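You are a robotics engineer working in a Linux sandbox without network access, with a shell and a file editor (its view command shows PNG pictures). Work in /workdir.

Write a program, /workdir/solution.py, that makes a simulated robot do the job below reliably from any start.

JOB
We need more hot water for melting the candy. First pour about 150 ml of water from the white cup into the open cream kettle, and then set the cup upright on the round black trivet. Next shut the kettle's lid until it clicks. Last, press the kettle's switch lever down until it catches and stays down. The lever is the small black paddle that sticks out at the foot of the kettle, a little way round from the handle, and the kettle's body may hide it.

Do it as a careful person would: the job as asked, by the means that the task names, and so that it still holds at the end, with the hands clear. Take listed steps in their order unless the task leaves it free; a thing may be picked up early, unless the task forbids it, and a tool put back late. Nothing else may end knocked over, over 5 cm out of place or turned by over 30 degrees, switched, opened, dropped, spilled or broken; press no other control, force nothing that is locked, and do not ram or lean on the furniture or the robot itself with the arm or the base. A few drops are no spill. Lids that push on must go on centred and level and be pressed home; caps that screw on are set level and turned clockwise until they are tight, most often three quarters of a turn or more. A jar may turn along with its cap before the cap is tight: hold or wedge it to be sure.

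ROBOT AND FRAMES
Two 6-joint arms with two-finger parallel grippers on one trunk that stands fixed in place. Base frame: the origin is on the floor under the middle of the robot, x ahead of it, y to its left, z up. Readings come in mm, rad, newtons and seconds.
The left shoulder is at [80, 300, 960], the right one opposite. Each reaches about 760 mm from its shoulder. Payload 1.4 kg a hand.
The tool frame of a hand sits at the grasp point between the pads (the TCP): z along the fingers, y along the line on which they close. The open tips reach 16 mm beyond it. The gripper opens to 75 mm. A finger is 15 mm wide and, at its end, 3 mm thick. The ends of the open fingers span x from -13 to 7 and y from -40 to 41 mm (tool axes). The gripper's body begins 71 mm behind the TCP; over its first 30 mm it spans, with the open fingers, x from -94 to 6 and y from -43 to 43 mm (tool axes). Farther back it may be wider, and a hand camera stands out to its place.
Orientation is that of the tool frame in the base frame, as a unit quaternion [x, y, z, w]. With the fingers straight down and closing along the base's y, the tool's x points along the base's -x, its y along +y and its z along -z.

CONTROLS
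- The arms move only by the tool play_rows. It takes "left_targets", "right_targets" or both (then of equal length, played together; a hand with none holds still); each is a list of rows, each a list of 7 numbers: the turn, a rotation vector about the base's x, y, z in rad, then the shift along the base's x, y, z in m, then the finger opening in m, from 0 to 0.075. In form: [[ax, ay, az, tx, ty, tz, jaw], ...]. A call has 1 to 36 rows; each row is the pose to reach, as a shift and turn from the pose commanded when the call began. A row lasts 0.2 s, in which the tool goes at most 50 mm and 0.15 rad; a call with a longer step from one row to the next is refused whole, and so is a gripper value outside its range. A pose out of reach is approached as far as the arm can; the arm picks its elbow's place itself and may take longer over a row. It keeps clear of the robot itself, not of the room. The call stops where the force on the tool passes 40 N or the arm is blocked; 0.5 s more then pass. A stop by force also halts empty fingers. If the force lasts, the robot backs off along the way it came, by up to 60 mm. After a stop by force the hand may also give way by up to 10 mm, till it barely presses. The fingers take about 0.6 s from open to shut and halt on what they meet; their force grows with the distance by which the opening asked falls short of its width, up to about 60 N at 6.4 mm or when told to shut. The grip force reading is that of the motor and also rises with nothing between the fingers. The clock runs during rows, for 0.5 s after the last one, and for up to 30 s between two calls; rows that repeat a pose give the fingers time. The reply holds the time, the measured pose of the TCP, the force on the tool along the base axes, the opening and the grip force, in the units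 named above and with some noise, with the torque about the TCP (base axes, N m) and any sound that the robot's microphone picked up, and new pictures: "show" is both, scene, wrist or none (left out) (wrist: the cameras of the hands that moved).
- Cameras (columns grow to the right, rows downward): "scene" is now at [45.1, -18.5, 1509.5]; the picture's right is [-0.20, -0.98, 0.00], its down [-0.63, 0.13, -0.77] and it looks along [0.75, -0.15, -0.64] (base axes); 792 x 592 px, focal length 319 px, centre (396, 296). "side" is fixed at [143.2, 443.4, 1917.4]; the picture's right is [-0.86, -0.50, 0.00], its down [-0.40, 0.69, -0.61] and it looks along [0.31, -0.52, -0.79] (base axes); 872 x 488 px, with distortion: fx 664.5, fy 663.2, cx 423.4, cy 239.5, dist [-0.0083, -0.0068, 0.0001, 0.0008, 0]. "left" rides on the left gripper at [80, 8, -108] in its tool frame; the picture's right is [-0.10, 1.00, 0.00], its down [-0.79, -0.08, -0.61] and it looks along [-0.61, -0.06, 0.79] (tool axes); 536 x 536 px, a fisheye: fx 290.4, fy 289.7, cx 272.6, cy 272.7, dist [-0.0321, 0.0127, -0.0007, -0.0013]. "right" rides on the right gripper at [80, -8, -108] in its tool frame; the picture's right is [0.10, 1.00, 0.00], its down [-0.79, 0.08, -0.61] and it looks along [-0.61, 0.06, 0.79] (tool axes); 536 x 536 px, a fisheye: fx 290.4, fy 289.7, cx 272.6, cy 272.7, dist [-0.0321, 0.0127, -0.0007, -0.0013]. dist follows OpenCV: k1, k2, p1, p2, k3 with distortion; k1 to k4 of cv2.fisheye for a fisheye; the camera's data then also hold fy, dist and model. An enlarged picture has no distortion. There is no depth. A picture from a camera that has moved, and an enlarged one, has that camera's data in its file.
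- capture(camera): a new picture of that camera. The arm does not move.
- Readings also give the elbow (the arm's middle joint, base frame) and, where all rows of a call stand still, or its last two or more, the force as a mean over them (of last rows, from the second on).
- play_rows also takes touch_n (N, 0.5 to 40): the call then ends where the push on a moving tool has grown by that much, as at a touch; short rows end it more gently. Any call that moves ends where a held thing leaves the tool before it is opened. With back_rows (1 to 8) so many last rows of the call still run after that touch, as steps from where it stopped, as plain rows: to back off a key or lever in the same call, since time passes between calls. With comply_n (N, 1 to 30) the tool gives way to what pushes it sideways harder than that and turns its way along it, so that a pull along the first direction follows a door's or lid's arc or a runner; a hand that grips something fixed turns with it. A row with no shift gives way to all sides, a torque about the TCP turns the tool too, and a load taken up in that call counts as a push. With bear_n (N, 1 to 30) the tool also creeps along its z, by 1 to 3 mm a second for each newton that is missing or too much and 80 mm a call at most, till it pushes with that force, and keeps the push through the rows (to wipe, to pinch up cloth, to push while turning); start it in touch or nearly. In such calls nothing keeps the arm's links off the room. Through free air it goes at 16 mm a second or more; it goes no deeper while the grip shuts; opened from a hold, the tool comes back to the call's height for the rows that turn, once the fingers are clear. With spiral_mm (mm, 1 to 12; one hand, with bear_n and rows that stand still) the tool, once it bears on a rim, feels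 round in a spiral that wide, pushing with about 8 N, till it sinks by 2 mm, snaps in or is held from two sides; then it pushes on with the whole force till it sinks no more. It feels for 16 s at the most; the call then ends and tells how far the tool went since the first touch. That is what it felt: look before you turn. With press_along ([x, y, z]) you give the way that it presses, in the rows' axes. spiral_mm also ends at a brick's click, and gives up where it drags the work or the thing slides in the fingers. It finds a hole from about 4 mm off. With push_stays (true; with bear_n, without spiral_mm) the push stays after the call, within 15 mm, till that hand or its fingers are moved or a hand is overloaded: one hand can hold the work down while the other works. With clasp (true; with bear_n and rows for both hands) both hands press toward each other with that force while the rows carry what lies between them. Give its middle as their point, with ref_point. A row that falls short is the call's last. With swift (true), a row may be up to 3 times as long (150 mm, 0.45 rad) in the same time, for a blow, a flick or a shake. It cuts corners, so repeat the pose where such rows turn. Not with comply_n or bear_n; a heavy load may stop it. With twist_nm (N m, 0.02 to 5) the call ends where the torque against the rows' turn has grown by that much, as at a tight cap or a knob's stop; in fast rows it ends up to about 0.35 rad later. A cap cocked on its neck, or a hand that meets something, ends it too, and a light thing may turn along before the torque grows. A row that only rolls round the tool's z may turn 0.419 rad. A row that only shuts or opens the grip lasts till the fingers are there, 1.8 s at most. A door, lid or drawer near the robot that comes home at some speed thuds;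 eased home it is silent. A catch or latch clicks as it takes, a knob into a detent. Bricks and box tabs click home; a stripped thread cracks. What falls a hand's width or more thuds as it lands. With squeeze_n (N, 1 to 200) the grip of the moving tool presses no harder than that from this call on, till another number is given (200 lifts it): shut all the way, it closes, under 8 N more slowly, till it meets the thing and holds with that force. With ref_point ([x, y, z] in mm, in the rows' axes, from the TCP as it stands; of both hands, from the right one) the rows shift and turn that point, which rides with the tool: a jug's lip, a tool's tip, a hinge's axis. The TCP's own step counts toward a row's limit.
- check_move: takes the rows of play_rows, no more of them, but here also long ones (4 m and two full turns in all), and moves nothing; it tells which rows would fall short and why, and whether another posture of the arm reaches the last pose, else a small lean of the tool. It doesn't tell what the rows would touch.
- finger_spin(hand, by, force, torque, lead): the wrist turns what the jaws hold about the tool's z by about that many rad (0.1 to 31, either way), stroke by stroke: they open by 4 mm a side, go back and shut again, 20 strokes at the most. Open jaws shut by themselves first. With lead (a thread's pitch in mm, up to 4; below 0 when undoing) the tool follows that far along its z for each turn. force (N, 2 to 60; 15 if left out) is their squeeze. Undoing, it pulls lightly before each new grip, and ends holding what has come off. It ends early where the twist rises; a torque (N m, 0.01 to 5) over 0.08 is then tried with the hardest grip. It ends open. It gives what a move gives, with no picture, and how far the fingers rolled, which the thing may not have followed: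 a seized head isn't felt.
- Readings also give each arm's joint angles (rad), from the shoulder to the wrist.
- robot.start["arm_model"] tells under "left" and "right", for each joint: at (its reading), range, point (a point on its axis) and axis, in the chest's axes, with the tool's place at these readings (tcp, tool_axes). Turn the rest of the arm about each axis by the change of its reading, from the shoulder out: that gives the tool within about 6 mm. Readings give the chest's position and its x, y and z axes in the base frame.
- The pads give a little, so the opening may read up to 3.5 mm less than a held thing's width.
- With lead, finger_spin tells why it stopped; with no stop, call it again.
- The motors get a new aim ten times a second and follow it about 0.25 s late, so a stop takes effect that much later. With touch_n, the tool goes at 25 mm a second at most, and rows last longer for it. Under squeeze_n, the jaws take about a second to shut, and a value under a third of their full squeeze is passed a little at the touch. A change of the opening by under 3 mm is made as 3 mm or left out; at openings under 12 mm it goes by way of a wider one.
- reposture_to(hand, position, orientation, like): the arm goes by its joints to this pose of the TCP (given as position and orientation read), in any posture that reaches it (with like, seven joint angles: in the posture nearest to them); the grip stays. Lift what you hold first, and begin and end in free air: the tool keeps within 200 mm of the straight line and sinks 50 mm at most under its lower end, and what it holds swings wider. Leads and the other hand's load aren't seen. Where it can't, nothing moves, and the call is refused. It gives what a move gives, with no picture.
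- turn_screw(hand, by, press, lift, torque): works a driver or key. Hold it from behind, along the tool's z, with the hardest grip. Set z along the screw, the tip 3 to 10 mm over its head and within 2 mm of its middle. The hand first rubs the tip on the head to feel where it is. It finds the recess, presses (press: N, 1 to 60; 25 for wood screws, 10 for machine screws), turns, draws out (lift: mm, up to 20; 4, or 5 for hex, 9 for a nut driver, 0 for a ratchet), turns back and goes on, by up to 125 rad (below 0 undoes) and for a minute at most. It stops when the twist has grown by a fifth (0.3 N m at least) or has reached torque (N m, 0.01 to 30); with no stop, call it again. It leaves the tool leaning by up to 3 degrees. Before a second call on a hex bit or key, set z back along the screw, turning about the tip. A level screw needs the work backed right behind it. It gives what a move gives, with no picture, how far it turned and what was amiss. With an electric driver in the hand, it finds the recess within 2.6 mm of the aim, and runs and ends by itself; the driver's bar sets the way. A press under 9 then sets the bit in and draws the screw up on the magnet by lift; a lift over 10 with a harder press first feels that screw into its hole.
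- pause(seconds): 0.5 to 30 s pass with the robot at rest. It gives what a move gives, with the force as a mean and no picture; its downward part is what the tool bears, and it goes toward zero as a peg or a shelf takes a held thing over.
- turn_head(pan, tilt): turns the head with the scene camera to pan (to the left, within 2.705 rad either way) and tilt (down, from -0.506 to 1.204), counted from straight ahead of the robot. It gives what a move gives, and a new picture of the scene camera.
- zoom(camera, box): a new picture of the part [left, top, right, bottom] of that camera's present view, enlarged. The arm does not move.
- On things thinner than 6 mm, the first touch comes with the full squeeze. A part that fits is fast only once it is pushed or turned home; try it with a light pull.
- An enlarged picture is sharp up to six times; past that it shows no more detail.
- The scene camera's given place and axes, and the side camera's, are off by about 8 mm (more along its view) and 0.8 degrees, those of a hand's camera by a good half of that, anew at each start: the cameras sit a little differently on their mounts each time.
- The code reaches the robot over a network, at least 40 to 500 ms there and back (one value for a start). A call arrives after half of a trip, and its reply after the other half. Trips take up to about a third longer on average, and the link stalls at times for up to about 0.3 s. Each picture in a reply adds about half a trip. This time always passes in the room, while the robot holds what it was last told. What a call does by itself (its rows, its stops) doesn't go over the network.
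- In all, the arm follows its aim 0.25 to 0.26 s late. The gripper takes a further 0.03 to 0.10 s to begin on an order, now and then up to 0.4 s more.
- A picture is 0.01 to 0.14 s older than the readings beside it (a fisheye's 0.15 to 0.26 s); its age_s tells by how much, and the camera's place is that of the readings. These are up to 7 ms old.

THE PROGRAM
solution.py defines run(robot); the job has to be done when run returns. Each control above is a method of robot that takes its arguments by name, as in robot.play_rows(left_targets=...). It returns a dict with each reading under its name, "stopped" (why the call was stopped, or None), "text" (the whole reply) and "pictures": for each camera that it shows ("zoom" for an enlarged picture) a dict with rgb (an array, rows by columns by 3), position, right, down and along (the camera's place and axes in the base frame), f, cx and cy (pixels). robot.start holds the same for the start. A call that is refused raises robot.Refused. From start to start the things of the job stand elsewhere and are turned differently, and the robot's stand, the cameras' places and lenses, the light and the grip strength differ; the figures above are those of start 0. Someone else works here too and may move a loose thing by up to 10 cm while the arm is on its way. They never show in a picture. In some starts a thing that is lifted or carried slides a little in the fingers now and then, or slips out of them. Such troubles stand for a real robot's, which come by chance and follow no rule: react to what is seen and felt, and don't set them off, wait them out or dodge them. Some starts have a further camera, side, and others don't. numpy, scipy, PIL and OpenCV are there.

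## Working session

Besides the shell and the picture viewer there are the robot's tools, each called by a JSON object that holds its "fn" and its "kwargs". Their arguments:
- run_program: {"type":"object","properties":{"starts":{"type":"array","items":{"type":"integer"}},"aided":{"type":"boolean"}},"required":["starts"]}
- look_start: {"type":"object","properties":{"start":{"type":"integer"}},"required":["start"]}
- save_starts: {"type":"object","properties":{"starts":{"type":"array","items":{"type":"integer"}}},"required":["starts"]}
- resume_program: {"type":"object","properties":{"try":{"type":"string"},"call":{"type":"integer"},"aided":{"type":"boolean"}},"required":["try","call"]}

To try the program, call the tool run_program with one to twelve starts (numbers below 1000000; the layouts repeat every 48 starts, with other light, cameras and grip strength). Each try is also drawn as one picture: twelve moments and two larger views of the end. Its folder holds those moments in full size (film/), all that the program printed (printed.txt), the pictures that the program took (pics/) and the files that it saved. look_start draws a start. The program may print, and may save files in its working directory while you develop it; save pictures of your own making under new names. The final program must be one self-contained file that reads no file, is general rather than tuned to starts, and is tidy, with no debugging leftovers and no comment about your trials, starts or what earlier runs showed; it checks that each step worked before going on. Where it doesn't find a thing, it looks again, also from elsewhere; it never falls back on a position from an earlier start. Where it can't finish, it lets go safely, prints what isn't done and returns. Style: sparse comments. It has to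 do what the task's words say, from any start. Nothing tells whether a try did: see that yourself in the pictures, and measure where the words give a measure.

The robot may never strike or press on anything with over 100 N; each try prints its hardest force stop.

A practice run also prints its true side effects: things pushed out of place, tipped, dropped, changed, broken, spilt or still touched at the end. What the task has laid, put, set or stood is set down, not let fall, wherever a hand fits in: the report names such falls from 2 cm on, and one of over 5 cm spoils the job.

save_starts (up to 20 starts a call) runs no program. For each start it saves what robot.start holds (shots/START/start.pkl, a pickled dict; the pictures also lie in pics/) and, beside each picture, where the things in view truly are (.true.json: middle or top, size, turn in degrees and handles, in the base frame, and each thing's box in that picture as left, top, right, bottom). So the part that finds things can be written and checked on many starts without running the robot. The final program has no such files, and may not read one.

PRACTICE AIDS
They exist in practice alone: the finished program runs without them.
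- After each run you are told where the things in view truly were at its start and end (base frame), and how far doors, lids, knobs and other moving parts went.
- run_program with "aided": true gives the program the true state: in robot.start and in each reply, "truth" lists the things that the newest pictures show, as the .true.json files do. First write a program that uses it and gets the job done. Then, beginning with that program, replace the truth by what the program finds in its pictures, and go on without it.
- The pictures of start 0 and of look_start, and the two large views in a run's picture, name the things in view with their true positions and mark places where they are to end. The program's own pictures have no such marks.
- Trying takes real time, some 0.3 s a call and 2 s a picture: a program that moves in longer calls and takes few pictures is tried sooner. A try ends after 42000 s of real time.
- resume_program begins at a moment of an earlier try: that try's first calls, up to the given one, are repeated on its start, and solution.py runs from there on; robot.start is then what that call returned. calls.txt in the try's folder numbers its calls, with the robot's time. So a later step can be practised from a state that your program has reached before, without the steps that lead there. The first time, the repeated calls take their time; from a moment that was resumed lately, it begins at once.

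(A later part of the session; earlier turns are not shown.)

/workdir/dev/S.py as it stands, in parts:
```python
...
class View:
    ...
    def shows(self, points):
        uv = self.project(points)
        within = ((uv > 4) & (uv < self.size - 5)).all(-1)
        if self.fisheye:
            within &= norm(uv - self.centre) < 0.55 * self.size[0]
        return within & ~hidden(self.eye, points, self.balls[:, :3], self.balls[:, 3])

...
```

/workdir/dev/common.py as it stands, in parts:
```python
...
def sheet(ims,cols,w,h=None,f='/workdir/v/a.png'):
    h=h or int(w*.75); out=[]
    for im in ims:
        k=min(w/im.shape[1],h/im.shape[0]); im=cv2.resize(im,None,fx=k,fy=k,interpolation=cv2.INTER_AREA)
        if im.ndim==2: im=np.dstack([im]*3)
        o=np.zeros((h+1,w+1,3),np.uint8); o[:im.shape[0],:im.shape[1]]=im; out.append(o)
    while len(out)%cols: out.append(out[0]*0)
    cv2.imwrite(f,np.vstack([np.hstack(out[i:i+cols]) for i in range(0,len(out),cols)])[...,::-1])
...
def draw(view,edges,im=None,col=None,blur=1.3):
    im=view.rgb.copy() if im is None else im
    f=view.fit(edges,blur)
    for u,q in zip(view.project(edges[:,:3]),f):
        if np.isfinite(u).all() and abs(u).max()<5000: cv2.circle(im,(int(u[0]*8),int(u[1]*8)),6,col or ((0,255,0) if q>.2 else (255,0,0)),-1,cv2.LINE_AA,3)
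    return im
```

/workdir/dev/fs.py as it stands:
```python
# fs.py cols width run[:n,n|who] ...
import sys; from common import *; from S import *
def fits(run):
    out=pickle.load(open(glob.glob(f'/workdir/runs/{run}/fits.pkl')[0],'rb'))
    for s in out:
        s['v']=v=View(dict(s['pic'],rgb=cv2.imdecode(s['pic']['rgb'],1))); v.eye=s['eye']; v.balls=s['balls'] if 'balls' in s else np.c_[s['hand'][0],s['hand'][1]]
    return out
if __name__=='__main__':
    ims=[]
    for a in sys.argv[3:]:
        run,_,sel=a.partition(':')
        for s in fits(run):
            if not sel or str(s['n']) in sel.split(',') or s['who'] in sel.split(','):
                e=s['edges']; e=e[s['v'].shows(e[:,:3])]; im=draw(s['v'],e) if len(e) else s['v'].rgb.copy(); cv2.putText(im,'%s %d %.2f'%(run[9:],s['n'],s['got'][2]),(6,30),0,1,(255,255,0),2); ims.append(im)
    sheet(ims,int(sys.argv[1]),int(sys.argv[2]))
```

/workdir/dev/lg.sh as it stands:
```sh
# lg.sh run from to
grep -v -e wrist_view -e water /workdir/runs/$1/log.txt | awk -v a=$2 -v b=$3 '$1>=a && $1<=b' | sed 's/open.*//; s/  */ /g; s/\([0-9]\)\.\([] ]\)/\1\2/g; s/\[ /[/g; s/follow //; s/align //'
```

{"fn": "run_program", "kwargs": {"starts": [3,4,6,11,12,16]}}

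```text
start 3: the program ran to its end; ended at 248 s after 83 calls; force stops 0; side effects: none; picture: runs/029_start3/film.png
truly, at the start (base frame, mm): white cup middle [399.0, -149.0, 958.0], turned 136.0 degrees; kettle middle [550.0, 80.0, 1024.0], turned 110.0 degrees; trivet middle [542.0, -342.0, 919.0], turned 69.0 degrees; kettle lid middle [542.0, 100.0, 1182.0], turned to 82.0 degrees (shut 0.0, open 82.0); kettle switch middle [633.0, 135.0, 948.0], turned to 0.0 degrees (shut 0.0, open 14.0); hob four zone key middle [422.0, 393.0, 916.0], slid to -0.0 (shut 0.0, open 2.0); hob three zone key middle [422.0, 433.0, 916.0], slid to -0.0 (shut 0.0, open 2.0); oven temperature dial middle [315.0, 353.0, 816.0], turned to -0.0 degrees (shut 0.0, open 260.0); hob two zone key middle [422.0, 473.0, 916.0], slid to -0.0 (shut 0.0, open 2.0); hob one zone key middle [422.0, 513.0, 916.0], slid to -0.0 (shut 0.0, open 2.0); hob plus key middle [422.0, 573.0, 916.0], slid to -0.0 (shut 0.0, open 2.0); hob minus key middle [422.0, 613.0, 916.0], slid to -0.0 (shut 0.0, open 2.0); kettle base middle [561.0, 50.0, 921.0], turned -71.0 degrees; hob power key middle [422.0, 653.0, 916.0], slid to -0.0 (shut 0.0, open 2.0); oven mode dial middle [315.0, 693.0, 816.0], turned to -0.0 degrees (shut 0.0, open 270.0)
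truly, at the end (base frame, mm): white cup middle [554.0, -347.0, 976.0], turned 92.0 degrees; kettle middle [550.0, 80.0, 1024.0], turned 110.0 degrees; trivet middle [542.0, -342.0, 919.0], turned 69.0 degrees; kettle lid middle [559.0, 53.0, 1125.0], turned to -0.0 degrees (shut 0.0, open 82.0); kettle switch middle [632.0, 134.0, 939.0], turned to 14.0 degrees (shut 0.0, open 14.0); hob two zone key middle [422.0, 473.0, 916.0], slid to -0.0 (shut 0.0, open 2.0); hob one zone key middle [422.0, 513.0, 916.0], slid to -0.0 (shut 0.0, open 2.0); hob three zone key middle [422.0, 433.0, 916.0], slid to -0.0 (shut 0.0, open 2.0); hob four zone key middle [422.0, 393.0, 916.0], slid to -0.0 (shut 0.0, open 2.0); hob plus key middle [422.0, 573.0, 916.0], slid to -0.0 (shut 0.0, open 2.0); oven temperature dial middle [315.0, 353.0, 816.0], turned to -0.0 degrees (shut 0.0, open 260.0)
truly, parts that move: kettle lid turns from 0 (shut) to 82 (open) degrees: 82 at the start, -0 to 82 on the way, -0 at the end; kettle switch turns from 0 (shut) to 14 (open) degrees: 0 at the start, 0 to 14 on the way, 14 at the end; hob four zone key slides from 0 (shut) to 2 (open) mm: -0 at the start, -0 to -0 on the way, -0 at the end; hob three zone key slides from 0 (shut) to 2 (open) mm: -0 at the start, -0 to -0 on the way, -0 at the end; oven temperature dial turns from 0 (shut) to 260 (open) degrees: -0 at the start, -0 to -0 on the way, -0 at the end; hob two zone key slides from 0 (shut) to 2 (open) mm: -0 at the start, -0 to -0 on the way, -0 at the end; hob one zone key slides from 0 (shut) to 2 (open) mm: -0 at the start, -0 to -0 on the way, -0 at the end; hob plus key slides from 0 (shut) to 2 (open) mm: -0 at the start, -0 to -0 on the way, -0 at the end
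Poured about 158 ml.
Done.
r35 188ml o8.0 o7.9/195ml o7.8/37ml l:click14N l:click6N lit t248

start 4: the program ran to its end; ended at 331 s after 114 calls; force stops 0; side effects: none; picture: runs/029_start4/film.png
truly, at the start (base frame, mm): white cup middle [425.0, -117.0, 958.0], turned -120.0 degrees; kettle middle [600.0, 130.0, 1024.0], turned 110.0 degrees; trivet middle [622.0, -289.0, 919.0], turned -66.0 degrees; kettle lid middle [592.0, 150.0, 1182.0], turned to 82.0 degrees (shut 0.0, open 82.0); kettle switch middle [683.0, 185.0, 948.0], turned to 0.0 degrees (shut 0.0, open 14.0); oven temperature dial middle [365.0, 403.0, 816.0], turned to -0.0 degrees (shut 0.0, open 260.0); hob four zone key middle [472.0, 443.0, 916.0], slid to -0.0 (shut 0.0, open 2.0); hob three zone key middle [472.0, 483.0, 916.0], slid to -0.0 (shut 0.0, open 2.0); hob two zone key middle [472.0, 523.0, 916.0], slid to -0.0 (shut 0.0, open 2.0); hob one zone key middle [472.0, 563.0, 916.0], slid to -0.0 (shut 0.0, open 2.0); kettle base middle [611.0, 100.0, 921.0], turned -71.0 degrees; hob plus key middle [472.0, 623.0, 916.0], slid to -0.0 (shut 0.0, open 2.0); hob minus key middle [472.0, 663.0, 916.0], slid to -0.0 (shut 0.0, open 2.0); hob power key middle [472.0, 703.0, 916.0], slid to -0.0 (shut 0.0, open 2.0)
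truly, at the end (base frame, mm): white cup middle [625.0, -292.0, 976.0], turned -170.0 degrees; kettle middle [600.0, 130.0, 1024.0], turned 110.0 degrees; trivet middle [622.0, -289.0, 919.0], turned -66.0 degrees; kettle lid middle [609.0, 103.0, 1125.0], turned to -0.0 degrees (shut 0.0, open 82.0); kettle switch middle [682.0, 184.0, 939.0], turned to 14.0 degrees (shut 0.0, open 14.0); hob three zone key middle [472.0, 483.0, 916.0], slid to -0.0 (shut 0.0, open 2.0); hob two zone key middle [472.0, 523.0, 916.0], slid to -0.0 (shut 0.0, open 2.0); hob four zone key middle [472.0, 443.0, 916.0], slid to -0.0 (shut 0.0, open 2.0); hob one zone key middle [472.0, 563.0, 916.0], slid to -0.0 (shut 0.0, open 2.0); oven temperature dial middle [365.0, 403.0, 816.0], turned to -0.0 degrees (shut 0.0, open 260.0); hob plus key middle [472.0, 623.0, 916.0], slid to -0.0 (shut 0.0, open 2.0); hob minus key middle [472.0, 663.0, 916.0], slid to -0.0 (shut 0.0, open 2.0)
truly, parts that move: kettle lid turns from 0 (shut) to 82 (open) degrees: 82 at the start, -0 to 82 on the way, -0 at the end; kettle switch turns from 0 (shut) to 14 (open) degrees: 0 at the start, 0 to 14 on the way, 14 at the end; oven temperature dial turns from 0 (shut) to 260 (open) degrees: -0 at the start, -0 to -0 on the way, -0 at the end; hob four zone key slides from 0 (shut) to 2 (open) mm: -0 at the start, -0 to -0 on the way, -0 at the end; hob three zone key slides from 0 (shut) to 2 (open) mm: -0 at the start, -0 to -0 on the way, -0 at the end; hob two zone key slides from 0 (shut) to 2 (open) mm: -0 at the start, -0 to -0 on the way, -0 at the end; hob one zone key slides from 0 (shut) to 2 (open) mm: -0 at the start, -0 to -0 on the way, -0 at the end; hob plus key slides from 0 (shut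) to 2 (open) mm: -0 at the start, -0 to -0 on the way, -0 at the end
Poured about 164 ml.
Done.
r35 190ml o7.8 o7.8/197ml o5.4/33ml r35 24ml o8.8 l:click20N l:click6N lit t330

start 6: the program ran to its end; ended at 258 s after 84 calls; force stops 0; side effects: none; picture: runs/029_start6/film.png
truly, at the start (base frame, mm): white cup middle [455.0, -34.0, 958.0], turned 74.0 degrees; kettle middle [550.0, 180.0, 1024.0], turned 110.0 degrees; trivet middle [522.0, -259.0, 919.0], turned -177.0 degrees; kettle lid middle [542.0, 200.0, 1182.0], turned to 82.0 degrees (shut 0.0, open 82.0); kettle switch middle [633.0, 235.0, 948.0], turned to 0.0 degrees (shut 0.0, open 14.0); hob four zone key middle [422.0, 493.0, 916.0], slid to -0.0 (shut 0.0, open 2.0); oven temperature dial middle [315.0, 453.0, 816.0], turned to -0.0 degrees (shut 0.0, open 260.0); hob three zone key middle [422.0, 533.0, 916.0], slid to -0.0 (shut 0.0, open 2.0); kettle base middle [561.0, 150.0, 921.0], turned -71.0 degrees; hob two zone key middle [422.0, 573.0, 916.0], slid to -0.0 (shut 0.0, open 2.0); hob one zone key middle [422.0, 613.0, 916.0], slid to -0.0 (shut 0.0, open 2.0); hob plus key middle [422.0, 673.0, 916.0], slid to -0.0 (shut 0.0, open 2.0); hob minus key middle [422.0, 713.0, 916.0], slid to -0.0 (shut 0.0, open 2.0)
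truly, at the end (base frame, mm): white cup middle [529.0, -262.0, 976.0], turned 30.0 degrees; kettle middle [550.0, 180.0, 1024.0], turned 110.0 degrees; trivet middle [522.0, -259.0, 919.0], turned -177.0 degrees; kettle lid middle [559.0, 153.0, 1125.0], turned to -0.0 degrees (shut 0.0, open 82.0); kettle switch middle [632.0, 234.0, 939.0], turned to 14.0 degrees (shut 0.0, open 14.0); hob four zone key middle [422.0, 493.0, 916.0], slid to -0.0 (shut 0.0, open 2.0); hob three zone key middle [422.0, 533.0, 916.0], slid to -0.0 (shut 0.0, open 2.0); hob two zone key middle [422.0, 573.0, 916.0], slid to -0.0 (shut 0.0, open 2.0); oven temperature dial middle [315.0, 453.0, 816.0], turned to -0.0 degrees (shut 0.0, open 260.0); hob one zone key middle [422.0, 613.0, 916.0], slid to -0.0 (shut 0.0, open 2.0); hob minus key middle [422.0, 713.0, 916.0], slid to -0.0 (shut 0.0, open 2.0)
truly, parts that move: kettle lid turns from 0 (shut) to 82 (open) degrees: 82 at the start, -0 to 82 on the way, -0 at the end; kettle switch turns from 0 (shut) to 14 (open) degrees: 0 at the start, 0 to 14 on the way, 14 at the end; hob four zone key slides from 0 (shut) to 2 (open) mm: -0 at the start, -0 to -0 on the way, -0 at the end; oven temperature dial turns from 0 (shut) to 260 (open) degrees: -0 at the start, -0 to -0 on the way, -0 at the end; hob three zone key slides from 0 (shut) to 2 (open) mm: -0 at the start, -0 to -0 on the way, -0 at the end; hob two zone key slides from 0 (shut) to 2 (open) mm: -0 at the start, -0 to -0 on the way, -0 at the end; hob one zone key slides from 0 (shut) to 2 (open) mm: -0 at the start, -0 to -0 on the way, -0 at the end; hob plus key slides from 0 (shut) to 2 (open) mm: -0 at the start, -0 to -0 on the way, -0 at the end
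Poured about 153 ml.
Done.
r35 189ml o7.2 o7.2/200ml o7.2/46ml l:click16N l:click10N lit t258

start 11: the program ran to its end; ended at 303 s after 89 calls; force stops 0; side effects: none; picture: runs/029_start11/film.png
truly, at the start (base frame, mm): white cup middle [418.0, -78.0, 958.0], turned 91.0 degrees; kettle middle [600.0, 30.0, 1024.0], turned 110.0 degrees; trivet middle [615.0, -278.0, 919.0], turned 1.0 degrees; kettle lid middle [592.0, 50.0, 1182.0], turned to 81.8 degrees (shut 0.0, open 82.0); kettle switch middle [682.0, 85.0, 948.0], turned to 0.0 degrees (shut 0.0, open 14.0); oven temperature dial middle [365.0, 303.0, 816.0], turned to 0.0 degrees (shut 0.0, open 260.0); hob four zone key middle [472.0, 343.0, 916.0], slid to -0.0 (shut 0.0, open 2.0); hob three zone key middle [472.0, 383.0, 916.0], slid to -0.0 (shut 0.0, open 2.0); hob two zone key middle [472.0, 423.0, 916.0], slid to -0.0 (shut 0.0, open 2.0); hob one zone key middle [472.0, 463.0, 916.0], slid to -0.0 (shut 0.0, open 2.0); hob plus key middle [472.0, 523.0, 916.0], slid to -0.0 (shut 0.0, open 2.0); hob minus key middle [472.0, 563.0, 916.0], slid to -0.0 (shut 0.0, open 2.0); hob power key middle [472.0, 603.0, 916.0], slid to -0.0 (shut 0.0, open 2.0); oven mode dial middle [365.0, 643.0, 816.0], turned to -0.0 degrees (shut 0.0, open 270.0); oven door middle [394.0, 473.0, 530.0], turned to -0.0 degrees (shut 0.0, open 88.0); kettle base middle [611.0, 0.0, 921.0], turned -71.0 degrees
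truly, at the end (base frame, mm): white cup middle [419.0, -75.0, 958.0], turned 76.0 degrees; kettle middle [600.0, 29.0, 1024.0], turned 110.0 degrees; trivet middle [615.0, -278.0, 919.0], turned 1.0 degrees; kettle lid middle [592.0, 50.0, 1182.0], turned to 81.8 degrees (shut 0.0, open 82.0); kettle switch middle [682.0, 85.0, 948.0], turned to 0.0 degrees (shut 0.0, open 14.0); hob one zone key middle [472.0, 463.0, 916.0], slid to -0.0 (shut 0.0, open 2.0); hob two zone key middle [472.0, 423.0, 916.0], slid to -0.0 (shut 0.0, open 2.0); hob plus key middle [472.0, 523.0, 916.0], slid to -0.0 (shut 0.0, open 2.0); hob three zone key middle [472.0, 383.0, 916.0], slid to -0.0 (shut 0.0, open 2.0); hob minus key middle [472.0, 563.0, 916.0], slid to -0.0 (shut 0.0, open 2.0); hob four zone key middle [472.0, 343.0, 916.0], slid to -0.0 (shut 0.0, open 2.0); hob power key middle [472.0, 603.0, 916.0], slid to -0.0 (shut 0.0, open 2.0); oven temperature dial middle [365.0, 303.0, 816.0], turned to 0.0 degrees (shut 0.0, open 260.0); oven mode dial middle [365.0, 643.0, 816.0], turned to -0.0 degrees (shut 0.0, open 270.0)
truly, parts that move: kettle lid turns from 0 (shut) to 82 (open) degrees: 81.8 at the start, 81.8 to 81.8 on the way, 81.8 at the end; kettle switch turns from 0 (shut) to 14 (open) degrees: 0 at the start, 0 to 0 on the way, 0 at the end; oven temperature dial turns from 0 (shut) to 260 (open) degrees: 0 at the start, 0 to 0 on the way, 0 at the end; hob four zone key slides from 0 (shut) to 2 (open) mm: -0 at the start, -0 to -0 on the way, -0 at the end; hob three zone key slides from 0 (shut) to 2 (open) mm: -0 at the start, -0 to -0 on the way, -0 at the end; hob two zone key slides from 0 (shut) to 2 (open) mm: -0 at the start, -0 to -0 on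 the way, -0 at the end; hob one zone key slides from 0 (shut) to 2 (open) mm: -0 at the start, -0 to -0 on the way, -0 at the end; hob plus key slides from 0 (shut) to 2 (open) mm: -0 at the start, -0 to -0 on the way, -0 at the end
Setback: the cup is not where it was seen
Poured about 161 ml.
Setback: the cup is not where it was seen
Setback: the cup is not where it was seen
Setback: the cup is not where it was seen
Setback: the cup is not where it was seen
Setback: the cup is not where it was seen
Not done: standing the cup on the trivet, shutting the lid, switching the kettle on.
r35 194ml low:pick_cup=0.74 r35 194ml low:pick_cup=0.77 o7.8 o7.8/199ml o5.2/38ml r35 34ml low:pick_cup=0.72 r35 33ml low:pick_cup=0.73 r35 34ml low:pick_cup=0.73 r35 34ml low:pick_cup=0.73 r35 33ml low:pick_cup=0.74 t302

start 12: the program ran to its end; ended at 280 s after 88 calls; force stops 0; side effects: none; picture: runs/029_start12/film.png
truly, at the start (base frame, mm): white cup middle [464.0, -89.0, 958.0], turned -108.0 degrees; kettle middle [600.0, 180.0, 1024.0], turned 110.0 degrees; trivet middle [478.0, -256.0, 919.0], turned 89.0 degrees; kettle lid middle [592.0, 200.0, 1182.0], turned to 82.0 degrees (shut 0.0, open 82.0); kettle switch middle [683.0, 235.0, 948.0], turned to 0.0 degrees (shut 0.0, open 14.0); oven temperature dial middle [365.0, 453.0, 816.0], turned to -0.0 degrees (shut 0.0, open 260.0); hob four zone key middle [472.0, 493.0, 916.0], slid to -0.0 (shut 0.0, open 2.0); hob three zone key middle [472.0, 533.0, 916.0], slid to -0.0 (shut 0.0, open 2.0); hob two zone key middle [472.0, 573.0, 916.0], slid to -0.0 (shut 0.0, open 2.0); kettle base middle [611.0, 150.0, 921.0], turned -71.0 degrees; hob one zone key middle [472.0, 613.0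, 916.0], slid to -0.0 (shut 0.0, open 2.0); hob plus key middle [472.0, 673.0, 916.0], slid to -0.0 (shut 0.0, open 2.0)
truly, at the end (base frame, mm): white cup middle [494.0, -262.0, 976.0], turned -140.0 degrees; kettle middle [600.0, 180.0, 1024.0], turned 110.0 degrees; trivet middle [478.0, -256.0, 919.0], turned 89.0 degrees; kettle lid middle [609.0, 153.0, 1125.0], turned to -0.0 degrees (shut 0.0, open 82.0); kettle switch middle [682.0, 234.0, 939.0], turned to 14.0 degrees (shut 0.0, open 14.0); hob four zone key middle [472.0, 493.0, 916.0], slid to -0.0 (shut 0.0, open 2.0); hob three zone key middle [472.0, 533.0, 916.0], slid to -0.0 (shut 0.0, open 2.0); oven temperature dial middle [365.0, 453.0, 816.0], turned to -0.0 degrees (shut 0.0, open 260.0); hob two zone key middle [472.0, 573.0, 916.0], slid to -0.0 (shut 0.0, open 2.0); hob one zone key middle [472.0, 613.0, 916.0], slid to -0.0 (shut 0.0, open 2.0); hob plus key middle [472.0, 673.0, 916.0], slid to -0.0 (shut 0.0, open 2.0)
truly, parts that move: kettle lid turns from 0 (shut) to 82 (open) degrees: 82 at the start, -0 to 82 on the way, -0 at the end; kettle switch turns from 0 (shut) to 14 (open) degrees: 0 at the start, 0 to 14 on the way, 14 at the end; oven temperature dial turns from 0 (shut) to 260 (open) degrees: -0 at the start, -0 to -0 on the way, -0 at the end; hob four zone key slides from 0 (shut) to 2 (open) mm: -0 at the start, -0 to -0 on the way, -0 at the end; hob three zone key slides from 0 (shut) to 2 (open) mm: -0 at the start, -0 to -0 on the way, -0 at the end; hob two zone key slides from 0 (shut) to 2 (open) mm: -0 at the start, -0 to -0 on the way, -0 at the end; hob one zone key slides from 0 (shut) to 2 (open) mm: -0 at the start, -0 to -0 on the way, -0 at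 the end; hob plus key slides from 0 (shut) to 2 (open) mm: -0 at the start, -0 to -0 on the way, -0 at the end
Poured about 161 ml.
Done.
r30 183ml o8.5 o8.5/196ml o7.0/35ml err14@35 l:click14N l:click6N lit t279

start 16: the program ran to its end; ended at 288 s after 87 calls; force stops 0; side effects: none; picture: runs/029_start16/film.png
truly, at the start (base frame, mm): white cup middle [457.0, -129.0, 958.0], turned -132.0 degrees; kettle middle [550.0, 130.0, 1024.0], turned 110.0 degrees; trivet middle [537.0, -326.0, 919.0], turned 12.0 degrees; kettle lid middle [542.0, 150.0, 1182.0], turned to 82.0 degrees (shut 0.0, open 82.0); kettle switch middle [633.0, 185.0, 948.0], turned to 0.0 degrees (shut 0.0, open 14.0); hob four zone key middle [422.0, 443.0, 916.0], slid to -0.0 (shut 0.0, open 2.0); oven temperature dial middle [315.0, 403.0, 816.0], turned to -0.0 degrees (shut 0.0, open 260.0); hob three zone key middle [422.0, 483.0, 916.0], slid to -0.0 (shut 0.0, open 2.0); hob two zone key middle [422.0, 523.0, 916.0], slid to -0.0 (shut 0.0, open 2.0); hob one zone key middle [422.0, 563.0, 916.0], slid to -0.0 (shut 0.0, open 2.0); kettle base middle [561.0, 100.0, 921.0], turned -71.0 degrees; hob plus key middle [422.0, 623.0, 916.0], slid to -0.0 (shut 0.0, open 2.0); hob minus key middle [422.0, 663.0, 916.0], slid to -0.0 (shut 0.0, open 2.0); hob power key middle [422.0, 703.0, 916.0], slid to -0.0 (shut 0.0, open 2.0)
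truly, at the end (base frame, mm): white cup middle [547.0, -327.0, 976.0], turned -167.0 degrees; kettle middle [550.0, 130.0, 1024.0], turned 110.0 degrees; trivet middle [537.0, -326.0, 919.0], turned 12.0 degrees; kettle lid middle [559.0, 103.0, 1125.0], turned to -0.0 degrees (shut 0.0, open 82.0); kettle switch middle [632.0, 184.0, 939.0], turned to 14.0 degrees (shut 0.0, open 14.0); hob three zone key middle [422.0, 483.0, 916.0], slid to -0.0 (shut 0.0, open 2.0); hob four zone key middle [422.0, 443.0, 916.0], slid to -0.0 (shut 0.0, open 2.0); hob two zone key middle [422.0, 523.0, 916.0], slid to -0.0 (shut 0.0, open 2.0); hob one zone key middle [422.0, 563.0, 916.0], slid to -0.0 (shut 0.0, open 2.0); oven temperature dial middle [315.0, 403.0, 816.0], turned to -0.0 degrees (shut 0.0, open 260.0); hob plus key middle [422.0, 623.0, 916.0], slid to -0.0 (shut 0.0, open 2.0); oven mode dial middle [315.0, 743.0, 816.0], turned to -0.0 degrees (shut 0.0, open 270.0)
truly, parts that move: kettle lid turns from 0 (shut) to 82 (open) degrees: 82 at the start, 0 to 82 on the way, -0 at the end; kettle switch turns from 0 (shut) to 14 (open) degrees: 0 at the start, 0 to 14 on the way, 14 at the end; hob four zone key slides from 0 (shut) to 2 (open) mm: -0 at the start, -0 to -0 on the way, -0 at the end; oven temperature dial turns from 0 (shut) to 260 (open) degrees: -0 at the start, -0 to -0 on the way, -0 at the end; hob three zone key slides from 0 (shut) to 2 (open) mm: -0 at the start, -0 to -0 on the way, -0 at the end; hob two zone key slides from 0 (shut) to 2 (open) mm: -0 at the start, -0 to -0 on the way, -0 at the end; hob one zone key slides from 0 (shut) to 2 (open) mm: -0 at the start, -0 to -0 on the way, -0 at the end; hob plus key slides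 from 0 (shut) to 2 (open) mm: -0 at the start, -0 to -0 on the way, -0 at the end
Poured about 144 ml.
Done.
r35 194ml o8.7 o8.7/204ml o7.8/60ml l:click16N l:click10N lit t287
```

```bash
cd /workdir/dev && cat > t3.py <<'E'
from fs import *
ims=[];pk=[]
F=[s for s in fits('029_start11') if s['who']=='pick_cup']
for s in F[:3]+F[-1:]:
    v=s['v']; e=s['edges']; e=e[v.shows(e[:,:3])]; print(s['n'],s['got'][2])
    ims.append(draw(v,e)[:300,200:]); p=cv2.GaussianBlur(v.tones[...,1],(0,0),1.5); m=np.median(p[100:400,100:400]); pk.append(np.clip(128+(p-m)*2500,0,255).astype(np.uint8)[:300,200:])
sheet(ims+[F[0]['v'].rgb[:300,200:]]+pk[1:],4,336,300)
E
python3 t3.py; for n in 4 11 12 16; do echo == $n; sh lg.sh 029_start$n 15 45 | grep -B5 -A5 "pour plan" | tail -11 | grep -v -e find_ -e "plan left"| cut -c1-100; done
```

```text
13 0.8344827586206897
15 0.7448275862068966
22 0.8482758620689655
88 0.7448275862068966
== 4
 19 right pick_cup [443 -147 1043] err [1 -0 -0] F [0 0 -5] [-2 -1 -10] o 7.8
 20 see_held_cup 0.97 [431 -110 1054] d [5 2 3] tilt 2.6>4.1 yaw -69 
 21 right travel [553 -3 1255] err [-1 -1 0] F [0 0 -5] [-4 -3 -8] o 7.8
 22 see_held_cup 0.99 [536 29 1244] d [6 -1 -17] tilt 32.2>29.4 yaw -57 
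 23 pour plan right 35.0 53 [188 -74 -14 21 -49 -31 -3 -21 8 -10 101 83 50 33]
 24 right travel [600 13 1258] err [-1 -0 1] F [0 0 -5] [-5 -4 -8] o 7.1
 25 right pour [628 56 1224] err [1 -0 -1] F [0 0 -3] [4 3 -1] o 7.0
 26 right pour [602 13 1260] err [1 -0 3] F [0 0 -3] [8 6 2] o 6.1
 27 right travel [554 -3 1272] err [-0 -0 1] F [0 0 -3] [-1 0 -1] o 5.4
 28 see_held_cup 0.99 [539 34 1256] d [2 5 -4] tilt 32.3>44.9 yaw -61 
== 11
 28 right pick_cup [441 -103 1033] err [0 1 -5] F [0 0 -5] [0 -0 -7] o 7.8
 29 see_held_cup 0.99 [426 -66 1045] d [4 2 5] tilt 2.0>1.5 yaw -66 
 30 right travel [563 -102 1262] err [1 -0 3] F [0 0 -5] [0 0 -3] o 7.8
 31 see_held_cup 0.99 [539 -78 1254] d [-3 -11 -9] tilt 32.6>31.8 yaw -63 
 32 pour plan right 35.0 29 [172 -78 6 28 -53 -33 7 -12 5 -12 105 83 52 32]
 33 right travel [613 -90 1260] err [1 0 4] F [0 0 -5] [5 2 2] o 7.8
 34 right pour [639 -42 1219] err [2 1 -6] F [0 0 -3] [5 3 -3] o 7.0
 35 right pour [612 -90 1258] err [-0 1 2] F [0 0 -3] [-6 -3 -10] o 6.9
 36 right travel [561 -96 1273] err [-2 -0 5] F [0 0 -3] [3 1 -0] o 5.2
 37 see_held_cup 1.00 [543 -69 1260] d [5 2 -5] tilt 32.6>46.4 yaw -69 
== 12
 19 right pick_cup [484 -123 1032] err [-0 -0 -1] F [0 0 -5] [1 0 -8] o 8.5
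 20 see_held_cup 0.96 [471 -86 1036] d [2 2 0] tilt 2.8>4.4 yaw -69 
 21 right travel [569 25 1255] err [-0 -1 -2] F [0 0 -5] [-6 -3 -7] o 8.5
 22 see_held_cup 1.00 [532 48 1258] d [-13 -9 0] tilt 31.7>30.8 yaw -60 
 23 pour plan right 30.0 81 [184 -73 -3 40 -31 -53 -19 -28 15 -9 103 82 50 31]
 24 right travel [608 26 1241] err [1 1 -7] F [0 0 -5] [5 3 -1] o 7.8
 25 right pour [640 110 1231] err [0 -0 -0] F [0 0 -3] [-8 -6 -6] o 7.8
 26 right pour [608 25 1248] err [2 1 -1] F [0 0 -3] [8 6 2] o 7.0
 27 right travel [552 40 1272] err [1 0 6] F [0 0 -3] [-2 -2 -3] o 7.0
 28 see_held_cup 0.97 [516 63 1273] d [2 5 1] tilt 32.8>38.5 yaw -50 
== 16
 17 right pick_cup [479 -164 1026] err [-0 -0 -2] F [0 0 -5] [-2 -0 -9] o 8.7
 18 see_held_cup 1.00 [466 -127 1036] d [3 1 4] tilt 2.9>3.4 yaw -72 
 19 right travel [550 10 1255] err [-0 0 -1] F [0 0 -5] [-4 -4 -8] o 8.7
 20 see_held_cup 1.00 [518 42 1267] d [-6 0 6] tilt 31.7>33.6 yaw -62 
 21 pour plan right 35.0 39 [176 -78 -0 27 10 -58 7 -18 6 -8 65 82 54 32]
 22 right travel [637 -20 1198] err [-0 1 -1] F [0 0 -5] [0 0 -2] o 8.7
 23 right pour [612 56 1214] err [1 1 -5] F [0 0 -3] [5 5 -2] o 8.7
 24 right pour [638 -20 1198] err [1 1 -1] F [0 0 -3] [4 4 -1] o 8.5
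 25 right travel [554 -10 1254] err [-3 -1 3] F [0 0 -3] [-1 -1 -4] o 7.8
 26 see_held_cup 0.99 [526 23 1265] d [2 0 -0] tilt 32.1>36.7 yaw -64 
```

View /workdir/v/a.png

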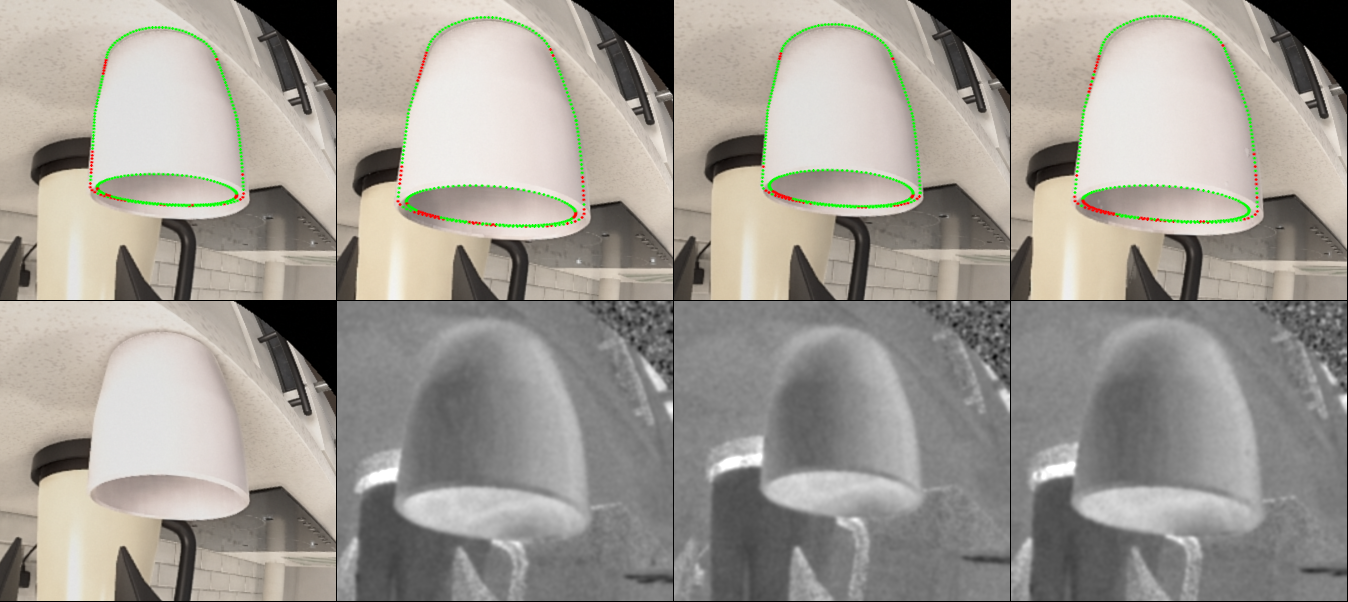

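```bash
cd /workdir; wc -l src/*.py dev/S.py; cat src/a_geo.py src/b_arm.py
```

```text
   132 src/a_geo.py
    82 src/b_arm.py
   119 src/c_world.py
   266 src/d_plan.py
   206 src/e_see.py
    60 src/f_rig.py
   388 src/g_job.py
    30 src/x1.py
    30 src/x2.py
    68 src/x3.py
    68 src/x4.py
     8 src/x5.py
    27 src/x_rig.py
    58 src/z_debug.py
  1253 dev/S.py
  2795 total
"""Pour 150 ml from the cup into the kettle, stand the cup on the trivet, shut the lid, switch on.

Lengths are in mm, joint angles in rad and all other angles in degrees.
"""
import copy

import cv2
import numpy as np
from scipy import ndimage
from scipy.spatial.transform import Rotation

AHEAD, LEFT, UP = np.eye(3)


class Trouble(Exception):
    """A step cannot be finished."""


# ---------------------------------------------------------------- geometry

def norm(v):
    return np.linalg.norm(v, axis=-1)


def unit(v):
    return np.asarray(v, float) / norm(v)[..., None]


def wrap(angle):
    return (angle + 180) % 360 - 180


def turn(axis, angle):
    vec = np.radians(angle)[..., None] * unit(axis)
    return Rotation.from_rotvec(vec.reshape(-1, 3)).as_matrix().reshape(vec.shape + (3,))


def heading(angle):
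    a = np.radians(angle)
    return np.stack([np.cos(a), np.sin(a), 0 * a], -1)


def bearing(v):
    return np.degrees(np.arctan2(v[..., 1], v[..., 0]))


def tilt_of(axes):
    return np.degrees(np.arccos(np.clip(axes[..., 2, 2], -1, 1)))


def placed(origin, axes, points):
    return origin[..., None, :] + points @ np.swapaxes(axes, -1, -2)


def tool_axes(head, dip, roll=0.0):
    """Fingers along a heading and dipped; at roll 0 the camera is beneath them."""
    return turn(UP, head) @ turn(LEFT, 90 + dip) @ turn(UP, roll)


# ---------------------------------------------------------------- arms

SIDE = {"left": 1, "right": -1}
UPPER_ARM, FOREARM, WRIST = 264.0, 252.2, 73.8
ELBOW_OFFSET = -0.24013
TOOL = np.array([43.6, 0, 166.3])
CAMERA = np.array([80.0, 0, -108])
LOW = np.array([-2.58, -1.536, 0.035, -1.536, 0.035, -2.059])
HIGH = np.array([3.02, 2.059, 3.054, 1.536, 3.107, 2.059])
STIFFNESS = np.array([80, 80, 80, 10, 10, 10]) * 1000.0  # N mm / rad
FRICTION = np.array([3.5, 12, 7.5, 7, 5, 4.5]) / 1000  # rad by which a joint trails


def shoulder(hand):
    return np.array([60.0, 300 * SIDE[hand], 960])


def joints_for(hand, position, axes):
    """Joint angles for tool poses, and how far upper arm and forearm must span for them."""
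    side = SIDE[hand]
    wrist = position - axes @ TOOL - shoulder(hand)
    pan = np.arctan2(wrist[..., 1], wrist[..., 0])
    cos, sin = np.cos(pan)[..., None], np.sin(pan)[..., None]
    out = axes[..., 0, :] * cos + axes[..., 1, :] * sin
    across = axes[..., 1, :] * cos - axes[..., 0, :] * sin
    up = axes[..., 2, :]
    dip = np.arctan2(-up[..., 2], out[..., 2])
    swing = np.arcsin(np.clip(across[..., 2], -1, 1))
    far = norm(wrist[..., :2]) - 20 - WRIST * np.cos(dip)
    high = wrist[..., 2] + WRIST * np.sin(dip)
    span = np.hypot(far, high)
    bend = np.arccos(np.clip((span**2 - UPPER_ARM**2 - FOREARM**2) / (2 * UPPER_ARM * FOREARM), -1, 0.98))
    lift = np.arctan2(far, high) - np.arctan2(FOREARM * np.sin(bend), UPPER_ARM + FOREARM * np.cos(bend))
    elbow = bend - ELBOW_OFFSET
    x_along = out[..., 0] * np.cos(dip) - up[..., 0] * np.sin(dip)
    x_below = -out[..., 0] * np.sin(dip) - up[..., 0] * np.cos(dip)
    roll = np.arctan2(across[..., 0] * np.cos(swing) - x_along * np.sin(swing), x_below)
    pitch = dip + np.pi / 2 - lift - elbow
    return np.stack([-side * pan, lift, elbow, pitch, np.pi / 2 + side * swing, -side * roll], -1), span


def links(hand, q):
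    """Places of the shoulder, the elbow and the two wrist joints."""
    out = heading(np.degrees(-SIDE[hand] * q[..., 0]))
    leans = np.cumsum(q[..., 1:4], -1) + [0, ELBOW_OFFSET, 0]
    chain = [shoulder(hand) + 20 * out]
    for k, length in enumerate((UPPER_ARM, FOREARM, WRIST)):
        lean = leans[..., k, None]
        chain.append(chain[-1] + length * (out * np.sin(lean) + UP * np.cos(lean)))
    return chain


def tool_pose(hand, q):
    side, a = SIDE[hand], np.degrees(q)
    axes = (turn(UP, -side * a[..., 0]) @ turn(LEFT, a[..., 1:4].sum(-1))
            @ turn(AHEAD, side * (90 - a[..., 4])) @ turn(UP, -side * a[..., 5]))
    return links(hand, q)[-1] + axes @ TOOL, axes


def jacobian(hand, q, point):
    """Shift of a point of the tool for each joint, in mm / rad."""
    position, axes = tool_pose(hand, q[..., None, :] + 1e-4 * np.eye(7)[:, 1:])
    at = position + axes @ point
    return (at[..., 1:, :] - at[..., :1, :]) / 1e-4


def joint_room(q):
    return np.minimum(q - LOW, HIGH - q).min(-1)


def densify(path, step=0.03):
    parts = [np.linspace(a, b, int(abs(b - a).max() / step) + 2)[1:] for a, b in zip(path, path[1:])]
    return np.vstack([path[0]] + parts)


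class Arm:
    """Moves one soft arm along joint paths, making up for its sag and friction."""

    def __init__(self, rig, hand):
        self.rig, self.hand = rig, hand
        self.aim, self.jaw, self.adrift = self.q, self.opening, False
        self.drag = np.zeros(6)
        self.trail = []  # the way by which it has entered a tight place
        self.force, self.force_at = np.zeros(3), np.zeros(3)

    @property
    def pose(self):
        state = self.rig.state
        return (np.array(state[self.hand + "_position"], float),
                Rotation.from_quat(state[self.hand + "_orientation"]).as_matrix())

    @property
    def q(self):
        return joints_for(self.hand, *self.pose)[0]

    @property
    def opening(self):
        return self.rig.state[self.hand + "_opening"]

    def give(self, q, force):
        return (jacobian(self.hand, q, self.force_at) @ force[..., None])[..., 0] / STIFFNESS

    def timed(self, path, speed, spin):
        path = densify(path)
        position, axes = tool_pose(self.hand, path)
        angles = Rotation.from_matrix(axes[1:] @ np.swapaxes(axes[:-1], 1, 2)).magnitude()
        times = np.max([norm(np.diff(position, axis=0)) / speed, np.degrees(angles) / spin,
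                        abs(np.diff(path, axis=0)).max(1) / 0.5], axis=0)
        times = np.r_[0, np.cumsum(times + 1e-9)]
        count = int(times[-1] / 0.2 + min(2.0, np.sqrt(times[-1] / 0.2))) + 1
        pace = np.minimum(3, np.minimum(np.arange(count) + 1, count - np.arange(count)))
        at = np.cumsum(pace) / pace.sum() * times[-1]
        return np.stack([np.interp(at, times, column) for column in path.T], 1)

    def follow(self, path, speed=150, spin=28, jaw=None, force=None, lead=0, rest=0):
        """Runs through joint angles. The force that the tool bears changes over `lead` rows first."""
        start = self.q
        rows = self.timed([start, *path], speed, spin)
        rows = np.vstack([np.tile(start, (lead, 1)), rows, np.tile(rows[-1], (rest, 1))])
        share = np.minimum(1, (np.arange(len(rows)) + 1) / (lead or len(rows) - rest))[:, None]
        forces = self.force + share * (0 if force is None else force - self.force)
        aims = rows - self.give(rows, forces)
        for k, step in enumerate(np.diff(np.vstack([start, rows]), axis=0)):
            self.drag = np.clip(self.drag + step / FRICTION, -1, 1)
            aims[k] += FRICTION * self.drag
        self.force = forces[-1]
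        return self.play(aims, jaw)

    def settle(self):
        """A stop leaves the commanded pose unknown; in free air it follows from the readings."""
        if self.adrift:
            self.aim, self.adrift = self.q + FRICTION * self.drag - self.give(self.q, self.force), False

    def grip(self, jaw, rows=4):
        return self.play(np.tile(self.aim, (rows, 1)), jaw)

    def play(self, aims, jaw=None):
        self.jaw = self.jaw if jaw is None else jaw
        aims = np.clip(aims, np.maximum(LOW, [-9, -9, 0.1 - ELBOW_OFFSET, -9, -9, -9]) + 0.02, HIGH - 0.02)
        aims = np.vstack([self.aim, aims])
        position, axes = tool_pose(self.hand, aims)
        angles = Rotation.from_matrix(axes[1:] @ np.swapaxes(axes[:-1], 1, 2)).magnitude()
        splits = np.maximum(norm(np.diff(position, axis=0)) / 45, angles / 0.135).astype(int) + 2
        aims = np.vstack([np.linspace(a, b, n)[1:] for a, b, n in zip(aims, aims[1:], splits)])
        for part in np.array_split(aims, (len(aims) + 35) // 36):
            origin, frame = tool_pose(self.hand, self.aim)
            position, axes = tool_pose(self.hand, part)
            rows = np.c_[Rotation.from_matrix(axes @ frame.T).as_rotvec(), (position - origin) / 1000,
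                         np.full(len(part), np.clip(self.jaw, 0, 75) / 1000)]
            reply = self.rig.call("play_rows", **{self.hand + "_targets": rows.tolist()})
            if reply["stopped"] or "out of reach" in reply["text"]:
                self.aim, self.adrift = self.q, True
                return False
            self.aim = part[-1]
        return True
```

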